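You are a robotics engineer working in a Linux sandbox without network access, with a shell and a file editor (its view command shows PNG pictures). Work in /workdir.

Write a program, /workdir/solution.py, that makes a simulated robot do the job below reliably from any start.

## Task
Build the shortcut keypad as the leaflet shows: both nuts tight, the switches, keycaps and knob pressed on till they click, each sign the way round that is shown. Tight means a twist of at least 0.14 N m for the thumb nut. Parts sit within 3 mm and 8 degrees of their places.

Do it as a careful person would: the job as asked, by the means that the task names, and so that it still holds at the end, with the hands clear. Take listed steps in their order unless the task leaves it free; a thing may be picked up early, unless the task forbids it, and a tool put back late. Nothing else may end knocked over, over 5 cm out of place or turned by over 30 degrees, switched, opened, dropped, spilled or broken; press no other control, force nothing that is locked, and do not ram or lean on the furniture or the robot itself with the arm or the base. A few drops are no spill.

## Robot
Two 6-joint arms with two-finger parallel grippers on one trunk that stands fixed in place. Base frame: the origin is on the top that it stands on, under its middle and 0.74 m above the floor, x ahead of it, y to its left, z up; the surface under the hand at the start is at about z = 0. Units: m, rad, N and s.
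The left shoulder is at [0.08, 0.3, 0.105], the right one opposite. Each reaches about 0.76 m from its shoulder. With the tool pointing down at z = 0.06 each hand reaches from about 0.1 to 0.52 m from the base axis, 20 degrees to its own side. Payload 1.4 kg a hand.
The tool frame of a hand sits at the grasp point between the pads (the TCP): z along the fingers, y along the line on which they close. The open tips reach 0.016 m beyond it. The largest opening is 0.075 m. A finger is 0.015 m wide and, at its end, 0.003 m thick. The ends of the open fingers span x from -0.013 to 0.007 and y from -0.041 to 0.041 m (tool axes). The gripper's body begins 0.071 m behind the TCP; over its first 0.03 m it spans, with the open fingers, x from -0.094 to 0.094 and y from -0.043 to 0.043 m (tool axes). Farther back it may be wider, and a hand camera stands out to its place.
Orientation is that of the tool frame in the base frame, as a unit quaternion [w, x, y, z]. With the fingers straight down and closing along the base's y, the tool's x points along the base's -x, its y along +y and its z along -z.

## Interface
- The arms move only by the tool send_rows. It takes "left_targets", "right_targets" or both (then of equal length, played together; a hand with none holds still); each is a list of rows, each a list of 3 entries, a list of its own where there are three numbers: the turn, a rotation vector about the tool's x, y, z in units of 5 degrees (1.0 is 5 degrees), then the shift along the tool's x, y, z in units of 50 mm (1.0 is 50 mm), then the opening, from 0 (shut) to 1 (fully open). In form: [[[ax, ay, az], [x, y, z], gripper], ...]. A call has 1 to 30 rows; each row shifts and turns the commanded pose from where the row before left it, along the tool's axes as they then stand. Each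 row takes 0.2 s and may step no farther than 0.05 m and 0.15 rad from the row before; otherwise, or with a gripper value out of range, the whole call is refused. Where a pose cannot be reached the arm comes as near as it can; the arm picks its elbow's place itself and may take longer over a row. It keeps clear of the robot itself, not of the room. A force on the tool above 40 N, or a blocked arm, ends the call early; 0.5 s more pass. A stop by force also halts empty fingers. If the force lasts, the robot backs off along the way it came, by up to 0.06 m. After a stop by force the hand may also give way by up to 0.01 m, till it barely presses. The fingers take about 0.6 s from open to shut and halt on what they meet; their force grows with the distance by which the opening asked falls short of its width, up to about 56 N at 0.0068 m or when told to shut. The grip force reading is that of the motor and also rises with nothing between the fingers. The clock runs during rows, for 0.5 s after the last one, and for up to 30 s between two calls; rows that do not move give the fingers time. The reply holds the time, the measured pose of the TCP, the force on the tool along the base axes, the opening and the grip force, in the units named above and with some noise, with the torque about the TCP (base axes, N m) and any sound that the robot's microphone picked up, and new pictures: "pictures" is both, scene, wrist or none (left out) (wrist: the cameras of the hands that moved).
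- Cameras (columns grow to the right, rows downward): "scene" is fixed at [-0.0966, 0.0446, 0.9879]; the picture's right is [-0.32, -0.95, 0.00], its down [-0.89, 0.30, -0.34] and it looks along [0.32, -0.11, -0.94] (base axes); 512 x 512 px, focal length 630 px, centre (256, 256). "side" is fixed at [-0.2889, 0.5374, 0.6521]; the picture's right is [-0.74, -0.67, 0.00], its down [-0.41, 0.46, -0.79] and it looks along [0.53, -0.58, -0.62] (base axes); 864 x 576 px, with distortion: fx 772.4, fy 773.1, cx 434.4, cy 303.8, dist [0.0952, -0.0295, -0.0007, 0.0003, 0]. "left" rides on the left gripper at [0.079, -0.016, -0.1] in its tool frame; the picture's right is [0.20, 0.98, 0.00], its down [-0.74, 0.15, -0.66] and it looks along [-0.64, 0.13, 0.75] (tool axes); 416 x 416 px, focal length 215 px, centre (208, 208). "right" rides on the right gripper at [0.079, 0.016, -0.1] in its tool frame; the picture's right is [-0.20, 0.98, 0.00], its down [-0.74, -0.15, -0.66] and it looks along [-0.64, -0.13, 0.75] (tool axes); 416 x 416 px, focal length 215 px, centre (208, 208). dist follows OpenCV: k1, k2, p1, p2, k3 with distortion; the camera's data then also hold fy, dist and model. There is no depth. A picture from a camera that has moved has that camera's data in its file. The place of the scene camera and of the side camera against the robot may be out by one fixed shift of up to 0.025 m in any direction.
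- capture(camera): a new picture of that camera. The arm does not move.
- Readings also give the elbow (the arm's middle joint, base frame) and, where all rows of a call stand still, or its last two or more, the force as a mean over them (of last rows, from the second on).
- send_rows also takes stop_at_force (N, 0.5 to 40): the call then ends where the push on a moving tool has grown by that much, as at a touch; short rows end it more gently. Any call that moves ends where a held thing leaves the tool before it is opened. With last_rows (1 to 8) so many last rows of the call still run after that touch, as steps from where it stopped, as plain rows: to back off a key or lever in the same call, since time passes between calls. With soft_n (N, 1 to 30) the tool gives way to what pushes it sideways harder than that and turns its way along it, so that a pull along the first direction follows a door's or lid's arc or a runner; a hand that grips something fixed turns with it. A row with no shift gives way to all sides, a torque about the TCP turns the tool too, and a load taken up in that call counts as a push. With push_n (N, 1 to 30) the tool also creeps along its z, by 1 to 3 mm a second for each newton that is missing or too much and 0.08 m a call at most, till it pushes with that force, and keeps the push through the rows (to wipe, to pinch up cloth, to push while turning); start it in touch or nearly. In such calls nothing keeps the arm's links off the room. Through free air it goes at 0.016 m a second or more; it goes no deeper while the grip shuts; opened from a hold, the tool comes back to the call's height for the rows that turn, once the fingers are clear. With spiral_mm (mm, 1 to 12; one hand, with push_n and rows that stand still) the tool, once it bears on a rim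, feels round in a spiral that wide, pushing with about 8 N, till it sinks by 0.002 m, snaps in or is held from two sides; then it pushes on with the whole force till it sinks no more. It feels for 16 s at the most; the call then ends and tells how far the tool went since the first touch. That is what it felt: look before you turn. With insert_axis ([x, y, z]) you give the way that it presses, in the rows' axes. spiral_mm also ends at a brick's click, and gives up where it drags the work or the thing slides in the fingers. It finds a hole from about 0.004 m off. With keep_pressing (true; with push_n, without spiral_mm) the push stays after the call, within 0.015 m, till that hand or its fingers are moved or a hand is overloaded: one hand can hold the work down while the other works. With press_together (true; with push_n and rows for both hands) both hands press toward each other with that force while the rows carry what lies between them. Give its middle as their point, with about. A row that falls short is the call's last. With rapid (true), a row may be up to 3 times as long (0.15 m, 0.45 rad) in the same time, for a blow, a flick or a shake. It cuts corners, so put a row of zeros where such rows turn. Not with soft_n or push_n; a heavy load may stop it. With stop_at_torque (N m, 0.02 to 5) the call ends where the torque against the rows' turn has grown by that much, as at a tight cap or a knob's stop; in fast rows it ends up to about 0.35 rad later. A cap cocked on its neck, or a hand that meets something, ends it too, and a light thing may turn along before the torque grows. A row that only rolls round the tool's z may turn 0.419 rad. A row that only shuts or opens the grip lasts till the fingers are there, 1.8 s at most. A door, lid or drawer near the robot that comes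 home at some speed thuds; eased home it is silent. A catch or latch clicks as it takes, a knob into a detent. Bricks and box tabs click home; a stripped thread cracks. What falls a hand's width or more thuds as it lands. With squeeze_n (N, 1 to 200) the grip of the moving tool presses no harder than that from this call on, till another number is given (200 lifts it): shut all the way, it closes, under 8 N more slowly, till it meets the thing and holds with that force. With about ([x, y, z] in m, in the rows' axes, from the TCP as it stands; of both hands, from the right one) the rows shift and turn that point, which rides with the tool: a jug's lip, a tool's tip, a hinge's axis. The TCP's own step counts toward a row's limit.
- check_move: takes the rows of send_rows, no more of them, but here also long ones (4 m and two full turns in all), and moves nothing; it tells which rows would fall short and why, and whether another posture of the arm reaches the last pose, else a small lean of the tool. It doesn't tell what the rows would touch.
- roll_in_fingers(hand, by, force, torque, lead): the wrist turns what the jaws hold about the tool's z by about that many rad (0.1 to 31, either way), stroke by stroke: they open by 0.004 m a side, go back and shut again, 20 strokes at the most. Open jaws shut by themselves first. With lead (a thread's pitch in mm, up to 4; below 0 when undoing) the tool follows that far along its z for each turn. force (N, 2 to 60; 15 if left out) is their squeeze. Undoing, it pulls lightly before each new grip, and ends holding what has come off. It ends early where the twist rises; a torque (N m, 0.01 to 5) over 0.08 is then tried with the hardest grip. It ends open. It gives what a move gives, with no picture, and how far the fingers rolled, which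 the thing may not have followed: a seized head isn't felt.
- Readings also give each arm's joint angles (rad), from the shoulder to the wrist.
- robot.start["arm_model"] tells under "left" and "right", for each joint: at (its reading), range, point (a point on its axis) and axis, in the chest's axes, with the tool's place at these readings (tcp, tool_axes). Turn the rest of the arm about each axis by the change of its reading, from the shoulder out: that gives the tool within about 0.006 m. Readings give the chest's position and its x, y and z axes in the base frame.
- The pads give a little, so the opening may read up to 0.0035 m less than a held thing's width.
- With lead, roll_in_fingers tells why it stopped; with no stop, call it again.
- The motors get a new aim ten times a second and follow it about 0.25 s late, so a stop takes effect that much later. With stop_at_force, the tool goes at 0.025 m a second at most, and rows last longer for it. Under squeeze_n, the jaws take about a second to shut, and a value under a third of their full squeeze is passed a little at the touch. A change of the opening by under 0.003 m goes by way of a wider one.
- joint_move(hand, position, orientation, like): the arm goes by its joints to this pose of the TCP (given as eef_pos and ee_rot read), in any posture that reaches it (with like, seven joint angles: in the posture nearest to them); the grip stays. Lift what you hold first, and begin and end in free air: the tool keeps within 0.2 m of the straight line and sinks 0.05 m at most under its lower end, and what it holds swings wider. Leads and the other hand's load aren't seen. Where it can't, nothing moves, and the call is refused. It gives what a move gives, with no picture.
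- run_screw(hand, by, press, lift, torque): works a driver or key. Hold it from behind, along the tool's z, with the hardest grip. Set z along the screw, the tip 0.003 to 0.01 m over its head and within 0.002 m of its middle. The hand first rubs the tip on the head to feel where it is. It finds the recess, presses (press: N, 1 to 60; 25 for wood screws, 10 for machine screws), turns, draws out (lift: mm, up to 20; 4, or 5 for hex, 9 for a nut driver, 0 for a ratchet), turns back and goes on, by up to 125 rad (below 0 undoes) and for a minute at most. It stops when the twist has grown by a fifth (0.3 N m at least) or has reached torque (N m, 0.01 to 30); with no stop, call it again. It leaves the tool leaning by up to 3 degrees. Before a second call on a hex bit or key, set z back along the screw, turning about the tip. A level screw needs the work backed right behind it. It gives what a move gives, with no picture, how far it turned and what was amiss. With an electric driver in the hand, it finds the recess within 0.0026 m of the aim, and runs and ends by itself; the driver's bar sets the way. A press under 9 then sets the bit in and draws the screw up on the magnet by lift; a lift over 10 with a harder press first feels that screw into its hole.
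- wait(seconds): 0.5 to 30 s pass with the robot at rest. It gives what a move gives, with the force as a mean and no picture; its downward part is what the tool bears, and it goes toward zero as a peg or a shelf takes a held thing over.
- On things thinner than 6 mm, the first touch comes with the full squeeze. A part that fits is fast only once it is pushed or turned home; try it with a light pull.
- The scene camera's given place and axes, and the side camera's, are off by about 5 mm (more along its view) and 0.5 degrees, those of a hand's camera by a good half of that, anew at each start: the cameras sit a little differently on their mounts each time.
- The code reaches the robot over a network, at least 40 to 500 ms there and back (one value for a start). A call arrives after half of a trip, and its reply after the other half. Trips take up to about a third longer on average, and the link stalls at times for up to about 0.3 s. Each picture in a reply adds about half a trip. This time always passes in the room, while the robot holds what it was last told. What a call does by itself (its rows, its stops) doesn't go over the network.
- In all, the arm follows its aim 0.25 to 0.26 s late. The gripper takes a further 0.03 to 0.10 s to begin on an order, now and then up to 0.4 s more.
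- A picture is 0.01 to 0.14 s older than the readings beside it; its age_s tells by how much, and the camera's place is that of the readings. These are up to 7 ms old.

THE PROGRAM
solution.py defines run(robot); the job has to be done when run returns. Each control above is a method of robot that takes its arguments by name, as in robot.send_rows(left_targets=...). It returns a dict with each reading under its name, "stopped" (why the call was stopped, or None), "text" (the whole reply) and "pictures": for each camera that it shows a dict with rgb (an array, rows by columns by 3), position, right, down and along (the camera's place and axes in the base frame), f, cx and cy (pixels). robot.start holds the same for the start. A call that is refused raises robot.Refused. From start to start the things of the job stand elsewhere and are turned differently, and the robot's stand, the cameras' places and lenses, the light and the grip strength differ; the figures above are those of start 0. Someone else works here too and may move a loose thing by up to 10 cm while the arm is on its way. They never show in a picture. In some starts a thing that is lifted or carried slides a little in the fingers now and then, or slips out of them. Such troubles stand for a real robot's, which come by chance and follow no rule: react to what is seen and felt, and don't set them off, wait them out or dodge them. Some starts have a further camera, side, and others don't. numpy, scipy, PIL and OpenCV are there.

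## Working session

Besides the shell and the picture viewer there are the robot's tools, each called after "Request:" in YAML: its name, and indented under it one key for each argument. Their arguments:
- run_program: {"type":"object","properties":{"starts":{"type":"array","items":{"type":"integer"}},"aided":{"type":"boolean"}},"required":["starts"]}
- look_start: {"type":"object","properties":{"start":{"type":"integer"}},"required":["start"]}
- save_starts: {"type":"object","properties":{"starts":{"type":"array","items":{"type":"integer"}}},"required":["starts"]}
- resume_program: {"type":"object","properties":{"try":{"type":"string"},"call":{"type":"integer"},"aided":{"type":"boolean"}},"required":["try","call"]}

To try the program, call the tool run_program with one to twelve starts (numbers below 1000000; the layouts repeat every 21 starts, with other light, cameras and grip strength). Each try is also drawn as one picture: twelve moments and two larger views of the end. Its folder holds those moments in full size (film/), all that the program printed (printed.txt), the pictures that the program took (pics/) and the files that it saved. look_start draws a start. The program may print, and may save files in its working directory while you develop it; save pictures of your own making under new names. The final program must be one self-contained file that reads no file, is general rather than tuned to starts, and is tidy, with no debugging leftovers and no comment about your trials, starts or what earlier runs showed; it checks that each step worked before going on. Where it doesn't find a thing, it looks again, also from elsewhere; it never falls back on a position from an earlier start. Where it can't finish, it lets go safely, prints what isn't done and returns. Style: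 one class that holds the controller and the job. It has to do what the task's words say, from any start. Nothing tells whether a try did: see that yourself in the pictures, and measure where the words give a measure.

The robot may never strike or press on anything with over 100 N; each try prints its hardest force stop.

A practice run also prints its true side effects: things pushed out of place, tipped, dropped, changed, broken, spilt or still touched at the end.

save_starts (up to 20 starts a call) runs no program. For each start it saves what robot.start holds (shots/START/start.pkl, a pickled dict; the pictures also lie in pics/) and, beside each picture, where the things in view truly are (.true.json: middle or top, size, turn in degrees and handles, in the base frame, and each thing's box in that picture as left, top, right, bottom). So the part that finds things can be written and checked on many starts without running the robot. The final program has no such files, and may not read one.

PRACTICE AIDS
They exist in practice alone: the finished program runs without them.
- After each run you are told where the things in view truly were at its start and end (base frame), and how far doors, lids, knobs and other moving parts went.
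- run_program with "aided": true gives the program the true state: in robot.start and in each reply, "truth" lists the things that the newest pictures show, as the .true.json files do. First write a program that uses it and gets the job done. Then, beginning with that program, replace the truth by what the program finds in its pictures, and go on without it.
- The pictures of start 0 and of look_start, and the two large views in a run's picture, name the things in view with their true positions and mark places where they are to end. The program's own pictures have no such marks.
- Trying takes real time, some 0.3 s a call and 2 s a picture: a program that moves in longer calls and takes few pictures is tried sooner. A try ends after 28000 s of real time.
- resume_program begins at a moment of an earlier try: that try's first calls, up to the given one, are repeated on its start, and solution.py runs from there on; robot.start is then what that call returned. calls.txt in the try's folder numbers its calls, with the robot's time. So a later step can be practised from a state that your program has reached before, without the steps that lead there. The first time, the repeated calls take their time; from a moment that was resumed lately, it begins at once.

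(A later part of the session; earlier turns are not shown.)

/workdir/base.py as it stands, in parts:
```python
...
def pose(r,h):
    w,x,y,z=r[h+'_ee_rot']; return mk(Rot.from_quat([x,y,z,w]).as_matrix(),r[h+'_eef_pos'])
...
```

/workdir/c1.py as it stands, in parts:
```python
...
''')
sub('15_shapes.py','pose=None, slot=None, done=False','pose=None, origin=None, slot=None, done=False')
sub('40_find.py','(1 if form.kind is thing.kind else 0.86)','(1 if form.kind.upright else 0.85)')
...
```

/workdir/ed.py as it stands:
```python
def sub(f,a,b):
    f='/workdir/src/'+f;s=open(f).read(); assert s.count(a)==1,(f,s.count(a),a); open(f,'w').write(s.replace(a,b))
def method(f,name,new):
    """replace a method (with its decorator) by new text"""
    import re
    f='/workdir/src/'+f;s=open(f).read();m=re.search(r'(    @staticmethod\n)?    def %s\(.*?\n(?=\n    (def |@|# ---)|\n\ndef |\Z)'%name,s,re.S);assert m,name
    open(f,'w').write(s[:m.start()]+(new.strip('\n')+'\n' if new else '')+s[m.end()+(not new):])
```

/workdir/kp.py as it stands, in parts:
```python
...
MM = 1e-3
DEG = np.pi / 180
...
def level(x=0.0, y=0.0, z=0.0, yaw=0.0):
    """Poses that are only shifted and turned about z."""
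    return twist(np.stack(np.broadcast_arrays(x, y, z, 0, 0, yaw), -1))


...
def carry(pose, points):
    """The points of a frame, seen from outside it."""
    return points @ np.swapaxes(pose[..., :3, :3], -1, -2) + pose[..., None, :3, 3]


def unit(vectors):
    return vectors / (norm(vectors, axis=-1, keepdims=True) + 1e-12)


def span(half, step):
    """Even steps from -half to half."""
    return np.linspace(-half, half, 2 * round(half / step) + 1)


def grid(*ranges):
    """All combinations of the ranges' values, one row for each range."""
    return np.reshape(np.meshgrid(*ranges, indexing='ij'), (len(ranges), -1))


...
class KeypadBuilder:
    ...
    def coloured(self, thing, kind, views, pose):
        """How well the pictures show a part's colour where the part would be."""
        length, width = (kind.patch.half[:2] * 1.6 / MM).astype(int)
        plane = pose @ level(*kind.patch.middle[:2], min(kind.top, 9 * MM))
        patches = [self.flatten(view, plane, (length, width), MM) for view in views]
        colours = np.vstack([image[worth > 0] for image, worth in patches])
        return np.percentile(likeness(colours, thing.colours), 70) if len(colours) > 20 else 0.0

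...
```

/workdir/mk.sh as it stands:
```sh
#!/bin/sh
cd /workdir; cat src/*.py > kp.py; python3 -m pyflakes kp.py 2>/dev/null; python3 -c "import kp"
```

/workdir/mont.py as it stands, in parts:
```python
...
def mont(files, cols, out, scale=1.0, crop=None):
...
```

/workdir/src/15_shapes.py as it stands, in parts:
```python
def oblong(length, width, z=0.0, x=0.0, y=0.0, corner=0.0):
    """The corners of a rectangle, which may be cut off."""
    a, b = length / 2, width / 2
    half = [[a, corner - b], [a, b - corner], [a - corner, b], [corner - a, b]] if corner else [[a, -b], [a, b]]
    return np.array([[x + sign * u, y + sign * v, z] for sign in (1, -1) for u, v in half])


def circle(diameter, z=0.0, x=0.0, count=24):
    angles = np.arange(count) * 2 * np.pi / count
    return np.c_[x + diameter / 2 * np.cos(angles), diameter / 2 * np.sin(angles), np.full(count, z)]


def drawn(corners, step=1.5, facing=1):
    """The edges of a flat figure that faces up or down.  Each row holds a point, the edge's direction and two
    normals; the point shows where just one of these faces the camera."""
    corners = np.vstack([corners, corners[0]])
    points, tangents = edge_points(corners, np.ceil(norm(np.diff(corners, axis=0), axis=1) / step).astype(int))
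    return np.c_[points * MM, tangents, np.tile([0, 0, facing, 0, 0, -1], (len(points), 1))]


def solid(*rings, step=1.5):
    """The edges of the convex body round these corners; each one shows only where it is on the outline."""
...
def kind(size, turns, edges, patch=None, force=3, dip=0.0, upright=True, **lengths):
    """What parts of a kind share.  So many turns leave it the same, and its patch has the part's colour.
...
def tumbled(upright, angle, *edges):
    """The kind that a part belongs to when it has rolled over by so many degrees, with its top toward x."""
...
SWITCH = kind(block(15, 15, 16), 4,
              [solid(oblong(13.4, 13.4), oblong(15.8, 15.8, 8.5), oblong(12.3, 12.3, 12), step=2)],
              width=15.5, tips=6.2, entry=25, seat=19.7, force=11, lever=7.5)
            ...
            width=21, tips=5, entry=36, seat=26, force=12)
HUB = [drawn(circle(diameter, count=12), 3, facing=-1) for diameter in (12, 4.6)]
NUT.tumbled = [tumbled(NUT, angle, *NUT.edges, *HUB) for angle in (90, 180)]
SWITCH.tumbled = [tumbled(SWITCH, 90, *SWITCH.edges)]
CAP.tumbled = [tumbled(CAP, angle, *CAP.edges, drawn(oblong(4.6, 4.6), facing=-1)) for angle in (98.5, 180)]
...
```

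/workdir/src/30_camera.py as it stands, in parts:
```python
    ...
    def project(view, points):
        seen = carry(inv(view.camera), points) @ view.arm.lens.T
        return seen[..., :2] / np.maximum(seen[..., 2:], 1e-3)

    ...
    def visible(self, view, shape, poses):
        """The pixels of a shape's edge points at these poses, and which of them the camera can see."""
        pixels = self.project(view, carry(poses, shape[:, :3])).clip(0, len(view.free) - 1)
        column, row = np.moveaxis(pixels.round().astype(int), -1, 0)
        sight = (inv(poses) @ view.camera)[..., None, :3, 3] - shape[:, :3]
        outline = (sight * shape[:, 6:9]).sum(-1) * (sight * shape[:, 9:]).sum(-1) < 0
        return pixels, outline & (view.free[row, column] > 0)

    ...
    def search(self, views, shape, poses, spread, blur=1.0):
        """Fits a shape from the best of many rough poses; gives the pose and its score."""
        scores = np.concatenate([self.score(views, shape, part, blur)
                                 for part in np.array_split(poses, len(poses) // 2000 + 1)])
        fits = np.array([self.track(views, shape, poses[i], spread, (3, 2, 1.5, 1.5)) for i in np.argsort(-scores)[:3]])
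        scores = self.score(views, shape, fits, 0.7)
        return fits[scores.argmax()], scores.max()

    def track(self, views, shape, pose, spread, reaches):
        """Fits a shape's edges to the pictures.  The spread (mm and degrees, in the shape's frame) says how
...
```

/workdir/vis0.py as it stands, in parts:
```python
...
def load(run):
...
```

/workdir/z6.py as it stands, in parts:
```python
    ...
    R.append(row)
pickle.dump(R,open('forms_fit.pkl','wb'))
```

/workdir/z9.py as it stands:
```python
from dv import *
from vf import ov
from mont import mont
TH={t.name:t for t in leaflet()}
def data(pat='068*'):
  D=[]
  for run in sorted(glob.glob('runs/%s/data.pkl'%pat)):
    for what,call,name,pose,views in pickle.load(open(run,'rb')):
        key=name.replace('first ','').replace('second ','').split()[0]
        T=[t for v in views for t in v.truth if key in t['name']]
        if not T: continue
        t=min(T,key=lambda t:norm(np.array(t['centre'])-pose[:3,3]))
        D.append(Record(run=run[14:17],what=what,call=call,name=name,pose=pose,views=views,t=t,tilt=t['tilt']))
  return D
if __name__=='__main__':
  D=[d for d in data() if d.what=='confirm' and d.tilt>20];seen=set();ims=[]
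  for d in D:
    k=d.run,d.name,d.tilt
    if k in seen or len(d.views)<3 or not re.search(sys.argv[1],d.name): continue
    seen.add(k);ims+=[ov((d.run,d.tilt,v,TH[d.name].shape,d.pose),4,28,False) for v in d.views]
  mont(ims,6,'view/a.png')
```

View /workdir/view/a.png

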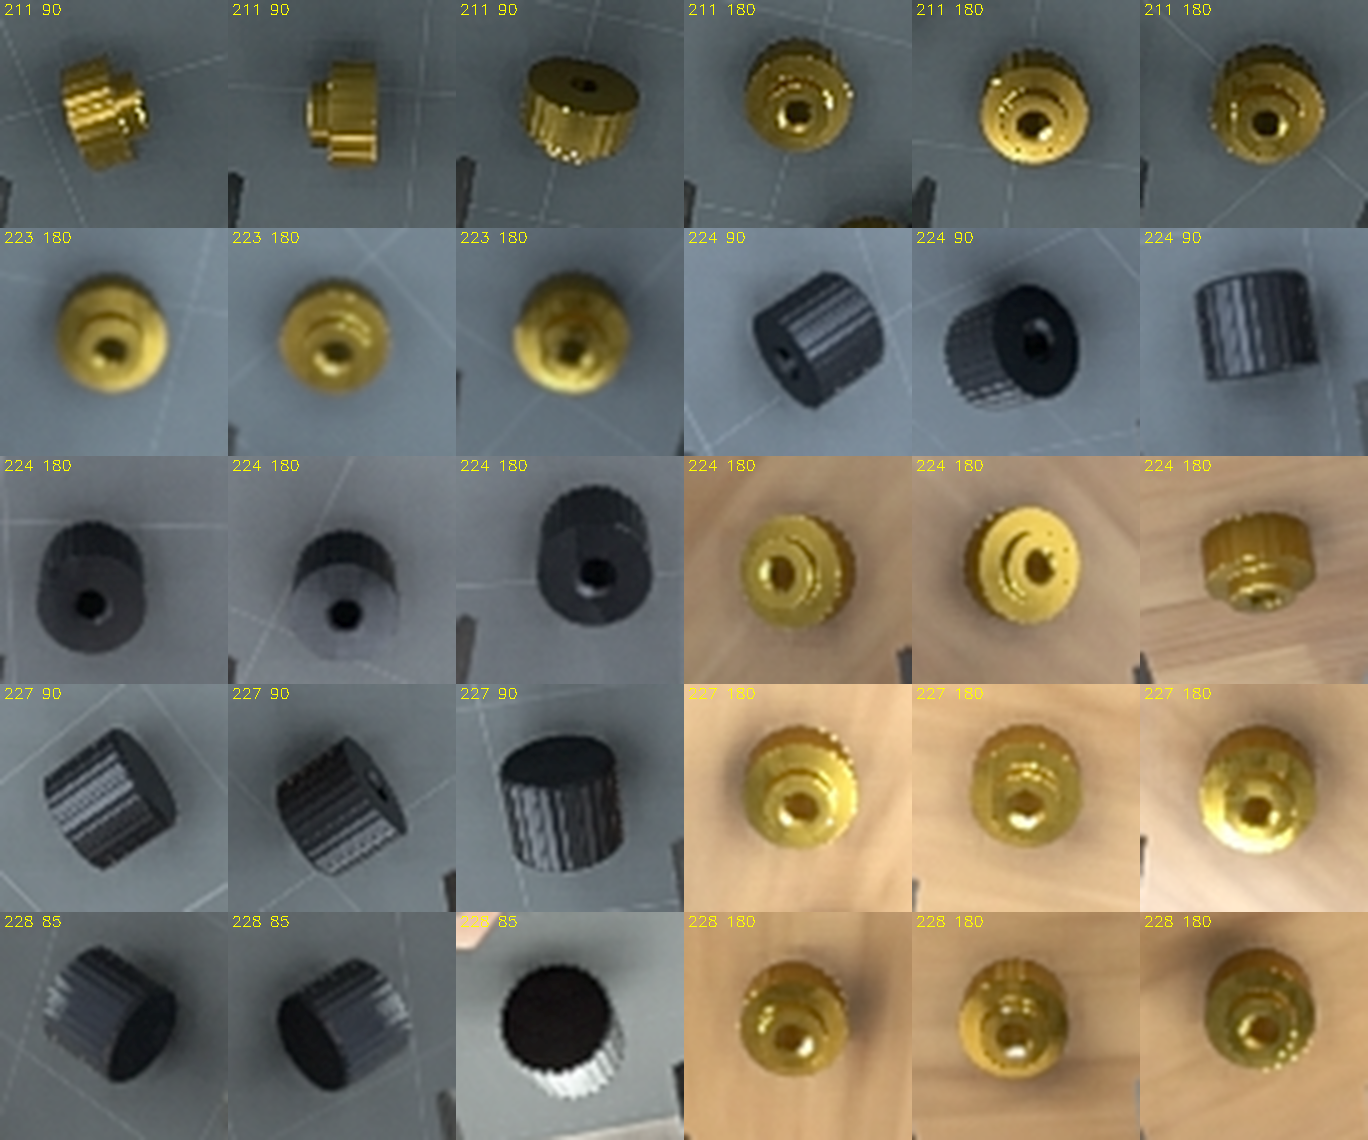

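```bash
cd /workdir && python - <<'E'
from ed import *
sub('15_shapes.py',"SWITCH.tumbled = [tumbled(SWITCH, 90, *SWITCH.edges)]","""HOUSINGS = [solid(oblong(13.6, 13.6), oblong(13.6, 13.6, 5.3), step=2.5),
            solid(oblong(15.6, 15.6, 5.3), oblong(15.2, 15.2, 9), oblong(12.3, 12.3, 12), step=2),
            solid(oblong(3.4, 3.4, 12.5), oblong(3.4, 3.4, 15.4), step=2)]
SWITCH.tumbled = [tumbled(SWITCH, angle, *HOUSINGS) for angle in (78, 90, 122)]""")
sub('15_shapes.py',"HUB = [drawn(circle(diameter, count=12), 3, facing=-1) for diameter in (12, 4.6)]","HUB = [solid(circle(12, 0.3, count=16), circle(12, 3.5, count=16), step=3), drawn(circle(5.4, count=8), 4, -1)]")
E
./mk.sh; cat > z10.py <<'E'
from z9 import *
b=object.__new__(KeypadBuilder)
def tc(views,shape,poses,blur=.7,K=4):
        self=b;total=count=0
        for view in views:
            smooth = cv2.GaussianBlur(view.image, (0, 0), blur) * blur
            pixels, seen = self.visible(view, shape, poses)
            along = unit(self.project(view, carry(poses, shape[:, :3] + 1e-4 * shape[:, 3:6])) - pixels)
            down, right = (cv2.remap(slope, pixels.astype(np.float32), None, cv2.INTER_LINEAR) for slope in np.gradient(smooth, axis=(0, 1)))
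            across = norm(right * along[..., 1:] - down * along[..., :1], axis=-1)
            aslant = norm(right * along[..., :1] + down * along[..., 1:], axis=-1)
            total = total + (seen * np.sqrt(across / (across + 2 * aslant + K))).sum(-1);count = count + seen.sum(-1)
        return total,count
D=[];c=Counter()
for d in data():
    k=d.run,d.name,d.tilt
    if d.what=='confirm' and norm(np.array(d.t['centre'][:2])-d.pose[:2,3])<.03:
        c[k]+=1
        if c[k]<=(2 if d.tilt else 1): D.append(d)
for d in D:
    for v in d.views: v.image=np.float32(v.image)
if __name__=='__main__':
  R=[]
  for d in D:
    t=TH[d.name];row=[]
    for j,form in enumerate(t.forms):
        x,y,yaw=grid(span(6,1.5),span(6,1.5),np.arange(0,360/(form.kind.turns or 360),15))
        poses=level(d.pose[0,3]+x*MM,d.pose[1,3]+y*MM,0,yaw*DEG)
        p,s=b.search(d.views,form.shape,poses,[2,2,.1,.1,.1,8]);P=[p]
        if form.kind.turns==1 and j: P.append(b.search(d.views,form.shape,p@level(span(3,1)*MM,0,0,np.pi),[2,2,.1,.1,.1,8])[0])
        row+=[(j,p,b.coloured(t,form.kind,d.views,p)) for p in P]
    R.append(row)
  pickle.dump(R,open('forms_fit.pkl','wb'))
E
time python z10.py; cat > z11.py <<'E'
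from z10 import *
R=pickle.load(open('forms_fit.pkl','rb'))
for d,row in sorted(zip(D,R),key=lambda x:(x[0].name.split()[-1],x[0].tilt)):
    t=TH[d.name];T=np.array([np.ravel(tc(d.views,t.forms[j].shape,p[None])) for j,p,c in row])
    print(d.run,d.name[-6:],'%3d'%d.tilt,len(d.views),' '.join('%2.0f'%v for v in 100*T[:,0]/T[:,1]),'|',' '.join('%2.0f'%v for v in T[:,1]/len(d.views)),'|',' '.join('%2.0f'%(c*10) for j,p,c in row),'| z',' '.join('%.1f'%(p[2,3]*1e3) for j,p,c in row[::len(row)-1]))
E
python z11.py
```

```text
211 keycap   0 3 80 67 66 69 | 68 54 59 65 | 10 10 10 10 | z -0.2 -0.0
220 keycap   0 3 61 64 60 59 | 87 65 53 66 | 10 10 10 10 | z -0.2 -0.0
223 keycap   0 3 78 66 63 74 | 75 59 54 66 | 10 10 10 10 | z 0.3 -0.2
226 keycap   0 3 77 65 60 68 | 68 59 59 66 | 10 10 10 10 | z 0.2 -0.1
227 keycap   0 3 75 64 64 66 | 87 59 54 65 | 10  9  9  9 | z 0.1 0.1
220 keycap 101 2 60 80 69 62 | 88 48 64 60 | 10 10 10 10 | z -0.0 0.0
211 knob   0 3 80 61 60 68 | 36 44 40 48 | 10 10 10 10 | z -0.2 -0.2
220 knob   0 3 84 63 61 70 | 36 44 40 48 | 10 10 10 10 | z -0.2 -0.2
223 knob   0 3 88 63 61 74 | 36 44 40 48 | 10 10 10 10 | z -0.1 -0.2
226 knob   0 3 87 63 63 74 | 36 44 40 48 | 10 10 10 10 | z -0.0 -0.1
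227 knob   0 3 87 64 62 72 | 36 40 44 48 | 10 10 10 10 | z -0.2 -0.2
228 knob   0 3 79 60 59 65 | 36 44 40 48 | 10 10 10 10 | z -0.2 -0.2
228 knob  85 3 60 65 57 58 | 36 36 48 48 | 10 10 10 10 | z 0.0 0.1
224 knob  90 3 66 84 77 62 | 36 36 48 48 | 10 10 10 10 | z 0.0 -0.0
224 knob  90 3 69 85 77 64 | 36 36 48 48 | 10 10 10 10 | z 0.0 0.0
227 knob  90 3 64 81 74 61 | 36 40 44 48 | 10 10 10 10 | z 0.0 0.0
227 knob  90 3 62 79 67 60 | 36 36 48 48 | 10 10 10 10 | z 0.1 0.1
224 knob 180 3 82 64 63 81 | 36 40 44 48 | 10 10 10 10 | z 0.2 0.1
211 nd nut   0 3 75 62 60 64 | 40 60 60 60 | 10 10 10 10 | z -0.2 0.1
220 st nut   0 2 76 61 60 62 | 40 60 60 60 |  9  9  9  9 | z -0.1 0.1
220 nd nut   0 3 75 62 60 64 | 40 60 60 60 | 10 10 10 10 | z -0.1 0.1
223 nd nut   0 3 79 64 63 67 | 40 60 60 60 | 10 10 10 10 | z -0.1 0.1
224 st nut   0 3 77 61 56 64 | 40 57 57 60 | 10 10 10 10 | z -0.2 0.1
226 st nut   0 3 76 60 57 61 | 40 57 60 60 | 10 10 10 10 | z 0.0 0.1
227 nd nut   0 3 79 64 62 66 | 40 60 60 60 | 10 10 10 10 | z -0.2 0.1
228 st nut   0 3 77 59 59 64 | 40 60 60 60 |  8  8  8  8 | z -0.2 0.1
211 nd nut  90 3 58 62 59 57 | 40 57 57 60 |  9 10  9  9 | z 0.0 -0.0
211 nd nut  90 3 65 60 55 64 | 40 60 60 60 |  9  8  4 10 | z -0.2 0.1
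211 st nut 180 3 69 61 59 69 | 40 60 60 60 | 10 10 10 10 | z -0.1 -0.1
223 st nut 180 3 73 62 61 71 | 40 60 60 60 | 10 10 10 10 | z -0.1 -0.0
224 nd nut 180 2 66 62 59 69 | 40 60 60 60 | 10 10 10 10 | z -0.0 -0.1
224 nd nut 180 3 73 59 57 72 | 40 60 60 60 | 10 10 10 10 | z -0.2 0.1
226 nd nut 180 1 77 67 66 74 | 40 60 60 60 | 10 10 10 10 | z -0.0 0.0
227 st nut 180 3 70 61 59 73 | 40 60 60 60 | 10 10 10 10 | z -0.1 -0.1
228 nd nut 180 3 63 58 57 67 | 40 60 60 60 | 10 10 10 10 | z -0.0 -0.1
220 switch   0 2 79 67 65 66 65 65 62 | 46 81 81 80 81 78 80 | 10 10 10 10 10 10 10 | z -0.0 -0.2
223 switch   0 3 71 59 54 58 57 59 58 | 44 80 80 80 80 81 80 | 10 10 10 10 10 10 10 | z 0.0 -0.0
223 switch   0 3 78 63 61 62 61 65 64 | 44 80 80 80 80 81 80 | 10 10 10 10 10 10 10 | z 0.1 -0.0
224 switch   0 3 78 64 58 62 62 67 60 | 40 80 80 80 80 80 80 | 10 10 10 10 10 10 10 | z 0.2 0.1
226 switch   0 3 76 62 57 61 59 62 63 | 44 80 80 80 80 80 81 | 10 10 10 10 10 10 10 | z 0.0 -0.2
227 switch   0 3 80 61 59 61 60 66 60 | 42 80 80 80 80 81 80 | 10 10 10 10 10 10 10 | z -0.2 -0.2
228 switch   0 3 73 58 56 57 56 61 60 | 44 80 80 80 80 81 80 | 10 10 10 10 10 10 10 | z -0.2 -0.1
220 switch  78 3 64 66 63 65 62 68 60 | 42 81 80 80 81 81 79 |  9  9  9  9  9  9  9 | z -0.1 -0.3
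220 switch  78 3 65 69 66 66 66 67 63 | 43 79 80 80 79 80 80 |  9  8  9  9  9  8  8 | z 0.1 -0.2
223 switch  78 3 61 66 60 64 59 61 59 | 46 80 80 80 80 80 80 | 10 10 10 10 10 10 10 | z 0.0 0.0
223 switch  78 3 64 68 66 64 65 66 64 | 41 79 80 80 80 80 80 |  9  9  9  9  9  9  9 | z -0.0 0.1
224 switch  78 3 64 66 58 63 59 63 59 | 42 80 80 80 80 80 81 | 10 10 10 10 10 10 10 | z -0.0 -0.1
224 switch  78 2 68 68 67 66 63 66 61 | 43 79 80 79 80 78 80 | 10 10 10 10  9  9 10 | z 0.0 0.0
226 switch  78 3 62 71 64 63 63 64 60 | 44 80 80 80 80 80 80 | 10 10 10 10 10 10 10 | z -0.0 -0.2
226 switch  78 3 69 71 65 68 67 68 66 | 45 79 80 79 80 77 80 |  9  9  9  9  9  9  9 | z -0.1 -0.3
211 switch  90 2 66 62 59 63 60 57 60 | 43 80 79 79 80 80 78 |  9  9  9  9  3  9  4 | z -0.0 -0.2
211 switch  90 3 62 64 59 62 59 61 58 | 42 80 80 80 80 80 80 | 10 10 10 10 10 10 10 | z 0.0 -0.0
220 switch  90 3 65 68 61 67 66 65 63 | 41 80 80 80 80 80 80 |  4  9  4  9  3  4  4 | z 0.0 -0.1
220 switch  90 3 65 67 63 68 66 65 61 | 41 80 80 80 80 80 80 |  4 10  4 10  3  4  4 | z -0.0 -0.3
223 switch  90 3 62 68 63 67 62 62 62 | 42 80 80 80 80 81 80 | 10 10 10 10 10 10 10 | z -0.0 0.0
223 switch  90 2 65 70 66 70 65 64 65 | 43 79 80 80 79 80 80 |  5  6  6  7  9  5  6 | z 0.1 0.0
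227 switch  90 3 64 68 65 72 68 63 62 | 44 80 80 80 80 80 80 | 10 10 10 10 10 10 10 | z 0.0 -0.2
227 switch  90 3 67 70 66 71 67 67 65 | 43 79 80 80 79 80 80 | 10 10 10 10 10 10 10 | z -0.0 -0.1
228 switch  90 3 64 62 58 66 61 61 59 | 44 80 80 80 80 81 80 | 10 10 10 10 10 10 10 | z -0.0 -0.2
228 switch  90 3 62 64 63 64 63 61 61 | 41 80 79 80 79 81 80 | 10 10 10 10 10 10 10 | z 0.0 0.0
226 switch 122 3 66 62 57 59 59 68 56 | 44 80 80 80 80 80 81 |  7  4  4  4  4  8  4 | z -0.0 -0.2
real	0m46.250s
user	0m43.947s
sys	0m2.209s
```

```bash
cd /workdir && cat > z11.py <<'E'
from z10 import *
R=pickle.load(open('forms_fit.pkl','rb'));ims=[]
for d,row in sorted(zip(D,R),key=lambda x:(x[0].name.split()[-1],x[0].tilt)):
    t=TH[d.name];P=[[b.track([v],t.forms[j].shape,p,[1,1,.1,.1,.1,1],(2,1.5,1.5)) for v in d.views] for j,p,c in row]
    out=[]
    for K in (4,16):
        T=np.array([sum(np.ravel(tc([v],t.forms[j].shape,q[None],.7,K)) for v,q in zip(d.views,Q)) for (j,p,c),Q in zip(row,P)]);m=100*T[:,0]/T[:,1]
        out+=[' '.join('%2.0f'%v for v in m),'r%.2f'%(m[1:].max()/m[0]),'|']
    print(d.run,d.name[-6:],'%3d'%d.tilt,len(d.views),*out)
    i=m[1:].argmax()+1
    if d.tilt and len(d.views)==3 and d.tilt<180: ims+=[ov((d.run,d.tilt,v,t.forms[row[i][0]].shape,q),3.4,24) for v,q in zip(d.views,P[i])]
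mont(ims,9,'view/a.png')
E
python z11.py
```

```text
211 keycap   0 3 81 66 67 69 r0.86 | 69 54 54 56 r0.81 |
220 keycap   0 3 62 64 60 62 r1.03 | 51 51 48 49 r1.01 |
223 keycap   0 3 79 66 65 73 r0.93 | 68 54 54 60 r0.89 |
226 keycap   0 3 77 67 62 69 r0.89 | 65 53 50 56 r0.86 |
227 keycap   0 3 75 64 64 65 r0.86 | 63 49 49 51 r0.81 |
220 keycap 101 2 60 80 68 63 r1.33 | 46 69 57 48 r1.49 |
211 knob   0 3 85 62 60 71 r0.84 | 70 49 46 57 r0.81 |
220 knob   0 3 85 66 66 70 r0.83 | 73 56 54 58 r0.80 |
223 knob   0 3 88 67 67 75 r0.85 | 75 54 53 62 r0.82 |
226 knob   0 3 87 67 68 74 r0.85 | 73 53 54 60 r0.82 |
227 knob   0 3 87 64 61 73 r0.83 | 74 51 48 60 r0.81 |
228 knob   0 3 83 60 59 68 r0.83 | 67 46 45 54 r0.80 |
228 knob  85 3 61 78 65 59 r1.27 | 49 64 53 46 r1.32 |
224 knob  90 3 67 85 77 63 r1.26 | 54 72 64 50 r1.33 |
224 knob  90 3 70 86 78 65 r1.22 | 58 74 65 52 r1.29 |
227 knob  90 3 65 81 74 61 r1.24 | 52 68 61 49 r1.30 |
227 knob  90 3 62 82 70 60 r1.32 | 49 69 57 48 r1.41 |
224 knob 180 3 82 68 66 81 r0.98 | 68 54 52 66 r0.98 |
211 nd nut   0 3 77 63 61 62 r0.82 | 63 50 47 49 r0.79 |
220 st nut   0 2 76 61 60 61 r0.81 | 62 47 46 47 r0.77 |
220 nd nut   0 3 77 62 60 64 r0.84 | 64 49 47 51 r0.80 |
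223 nd nut   0 3 80 64 64 67 r0.84 | 68 53 52 54 r0.80 |
224 st nut   0 3 78 62 58 64 r0.81 | 64 50 44 50 r0.78 |
226 st nut   0 3 79 60 58 64 r0.81 | 64 46 44 49 r0.77 |
227 nd nut   0 3 79 64 62 65 r0.81 | 68 52 52 53 r0.78 |
228 st nut   0 3 78 59 60 64 r0.82 | 61 44 46 48 r0.79 |
211 nd nut  90 3 57 66 60 58 r1.15 | 43 53 45 44 r1.21 |
211 nd nut  90 3 67 63 57 63 r0.95 | 54 51 44 51 r0.96 |
211 st nut 180 3 72 62 59 70 r0.98 | 59 50 46 58 r0.99 |
223 st nut 180 3 79 63 61 71 r0.90 | 65 50 49 59 r0.90 |
224 nd nut 180 2 67 62 60 73 r1.08 | 55 51 47 61 r1.11 |
224 nd nut 180 3 73 59 58 72 r0.98 | 60 47 46 59 r0.98 |
226 nd nut 180 1 77 67 66 74 r0.97 | 65 55 53 63 r0.97 |
227 st nut 180 3 78 61 60 74 r0.95 | 66 49 48 63 r0.95 |
228 nd nut 180 3 64 59 58 70 r1.11 | 52 47 46 58 r1.12 |
220 switch   0 2 79 67 66 67 66 66 62 r0.85 | 69 57 57 57 57 56 54 r0.83 |
223 switch   0 3 73 59 56 58 58 60 58 r0.82 | 56 44 41 45 44 45 44 r0.81 |
223 switch   0 3 78 64 61 62 61 65 64 r0.83 | 67 53 51 53 51 55 54 r0.81 |
224 switch   0 3 81 64 59 62 62 67 60 r0.83 | 69 53 47 52 51 56 49 r0.80 |
226 switch   0 3 77 62 57 61 60 62 62 r0.81 | 63 49 45 49 48 50 50 r0.80 |
227 switch   0 3 81 61 59 62 60 65 60 r0.81 | 69 51 48 52 49 54 50 r0.77 |
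228 switch   0 3 74 58 56 57 56 60 60 r0.82 | 59 44 43 44 43 46 47 r0.80 |
220 switch  78 3 65 68 63 65 62 67 60 r1.05 | 51 57 53 53 50 56 49 r1.11 |
220 switch  78 3 66 70 67 67 67 68 63 r1.07 | 54 59 55 55 56 56 52 r1.09 |
223 switch  78 3 61 66 61 64 59 61 60 r1.08 | 47 51 48 50 46 48 46 r1.10 |
223 switch  78 3 64 71 67 65 68 67 65 r1.11 | 51 57 55 52 55 55 53 r1.12 |
224 switch  78 3 61 67 59 63 60 63 58 r1.09 | 47 53 46 50 47 49 44 r1.12 |
224 switch  78 2 70 71 67 66 61 66 61 r1.01 | 56 56 54 52 47 51 48 r1.01 |
226 switch  78 3 62 71 64 64 63 63 59 r1.14 | 50 58 52 52 50 50 47 r1.17 |
226 switch  78 3 69 72 66 68 68 68 65 r1.04 | 58 60 55 58 57 57 56 r1.03 |
211 switch  90 2 67 62 65 63 61 57 63 r0.97 | 51 48 49 48 45 43 47 r0.97 |
211 switch  90 3 62 64 60 67 58 61 58 r1.09 | 48 50 46 54 44 48 45 r1.12 |
220 switch  90 3 65 67 62 68 66 65 63 r1.04 | 53 56 49 56 54 52 51 r1.06 |
220 switch  90 3 65 68 63 68 65 65 62 r1.04 | 54 56 50 56 54 53 50 r1.05 |
223 switch  90 3 64 68 63 69 62 62 63 r1.07 | 51 56 51 57 49 50 51 r1.12 |
223 switch  90 2 64 70 65 70 65 64 65 r1.09 | 52 58 54 58 53 52 53 r1.13 |
227 switch  90 3 65 67 64 73 68 63 62 r1.12 | 54 57 53 63 56 53 51 r1.16 |
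227 switch  90 3 68 71 65 73 69 66 65 r1.07 | 58 60 55 63 58 56 56 r1.08 |
228 switch  90 3 64 64 59 69 62 61 59 r1.07 | 51 50 45 55 49 49 46 r1.08 |
228 switch  90 3 63 64 66 68 63 61 61 r1.07 | 51 51 53 55 50 48 49 r1.07 |
226 switch 122 3 67 63 58 59 59 68 56 r1.02 | 52 49 44 45 46 54 42 r1.03 |/workdir/vf.py:9: RuntimeWarning: invalid value encountered in power
  im=cv2.resize(im,None,fx=z,fy=z,interpolation=cv2.INTER_LANCZOS4);im=(255*(im/255.)**.8).astype(np.uint8)
/workdir/vf.py:9: RuntimeWarning: invalid value encountered in cast
  im=cv2.resize(im,None,fx=z,fy=z,interpolation=cv2.INTER_LANCZOS4);im=(255*(im/255.)**.8).astype(np.uint8)
```

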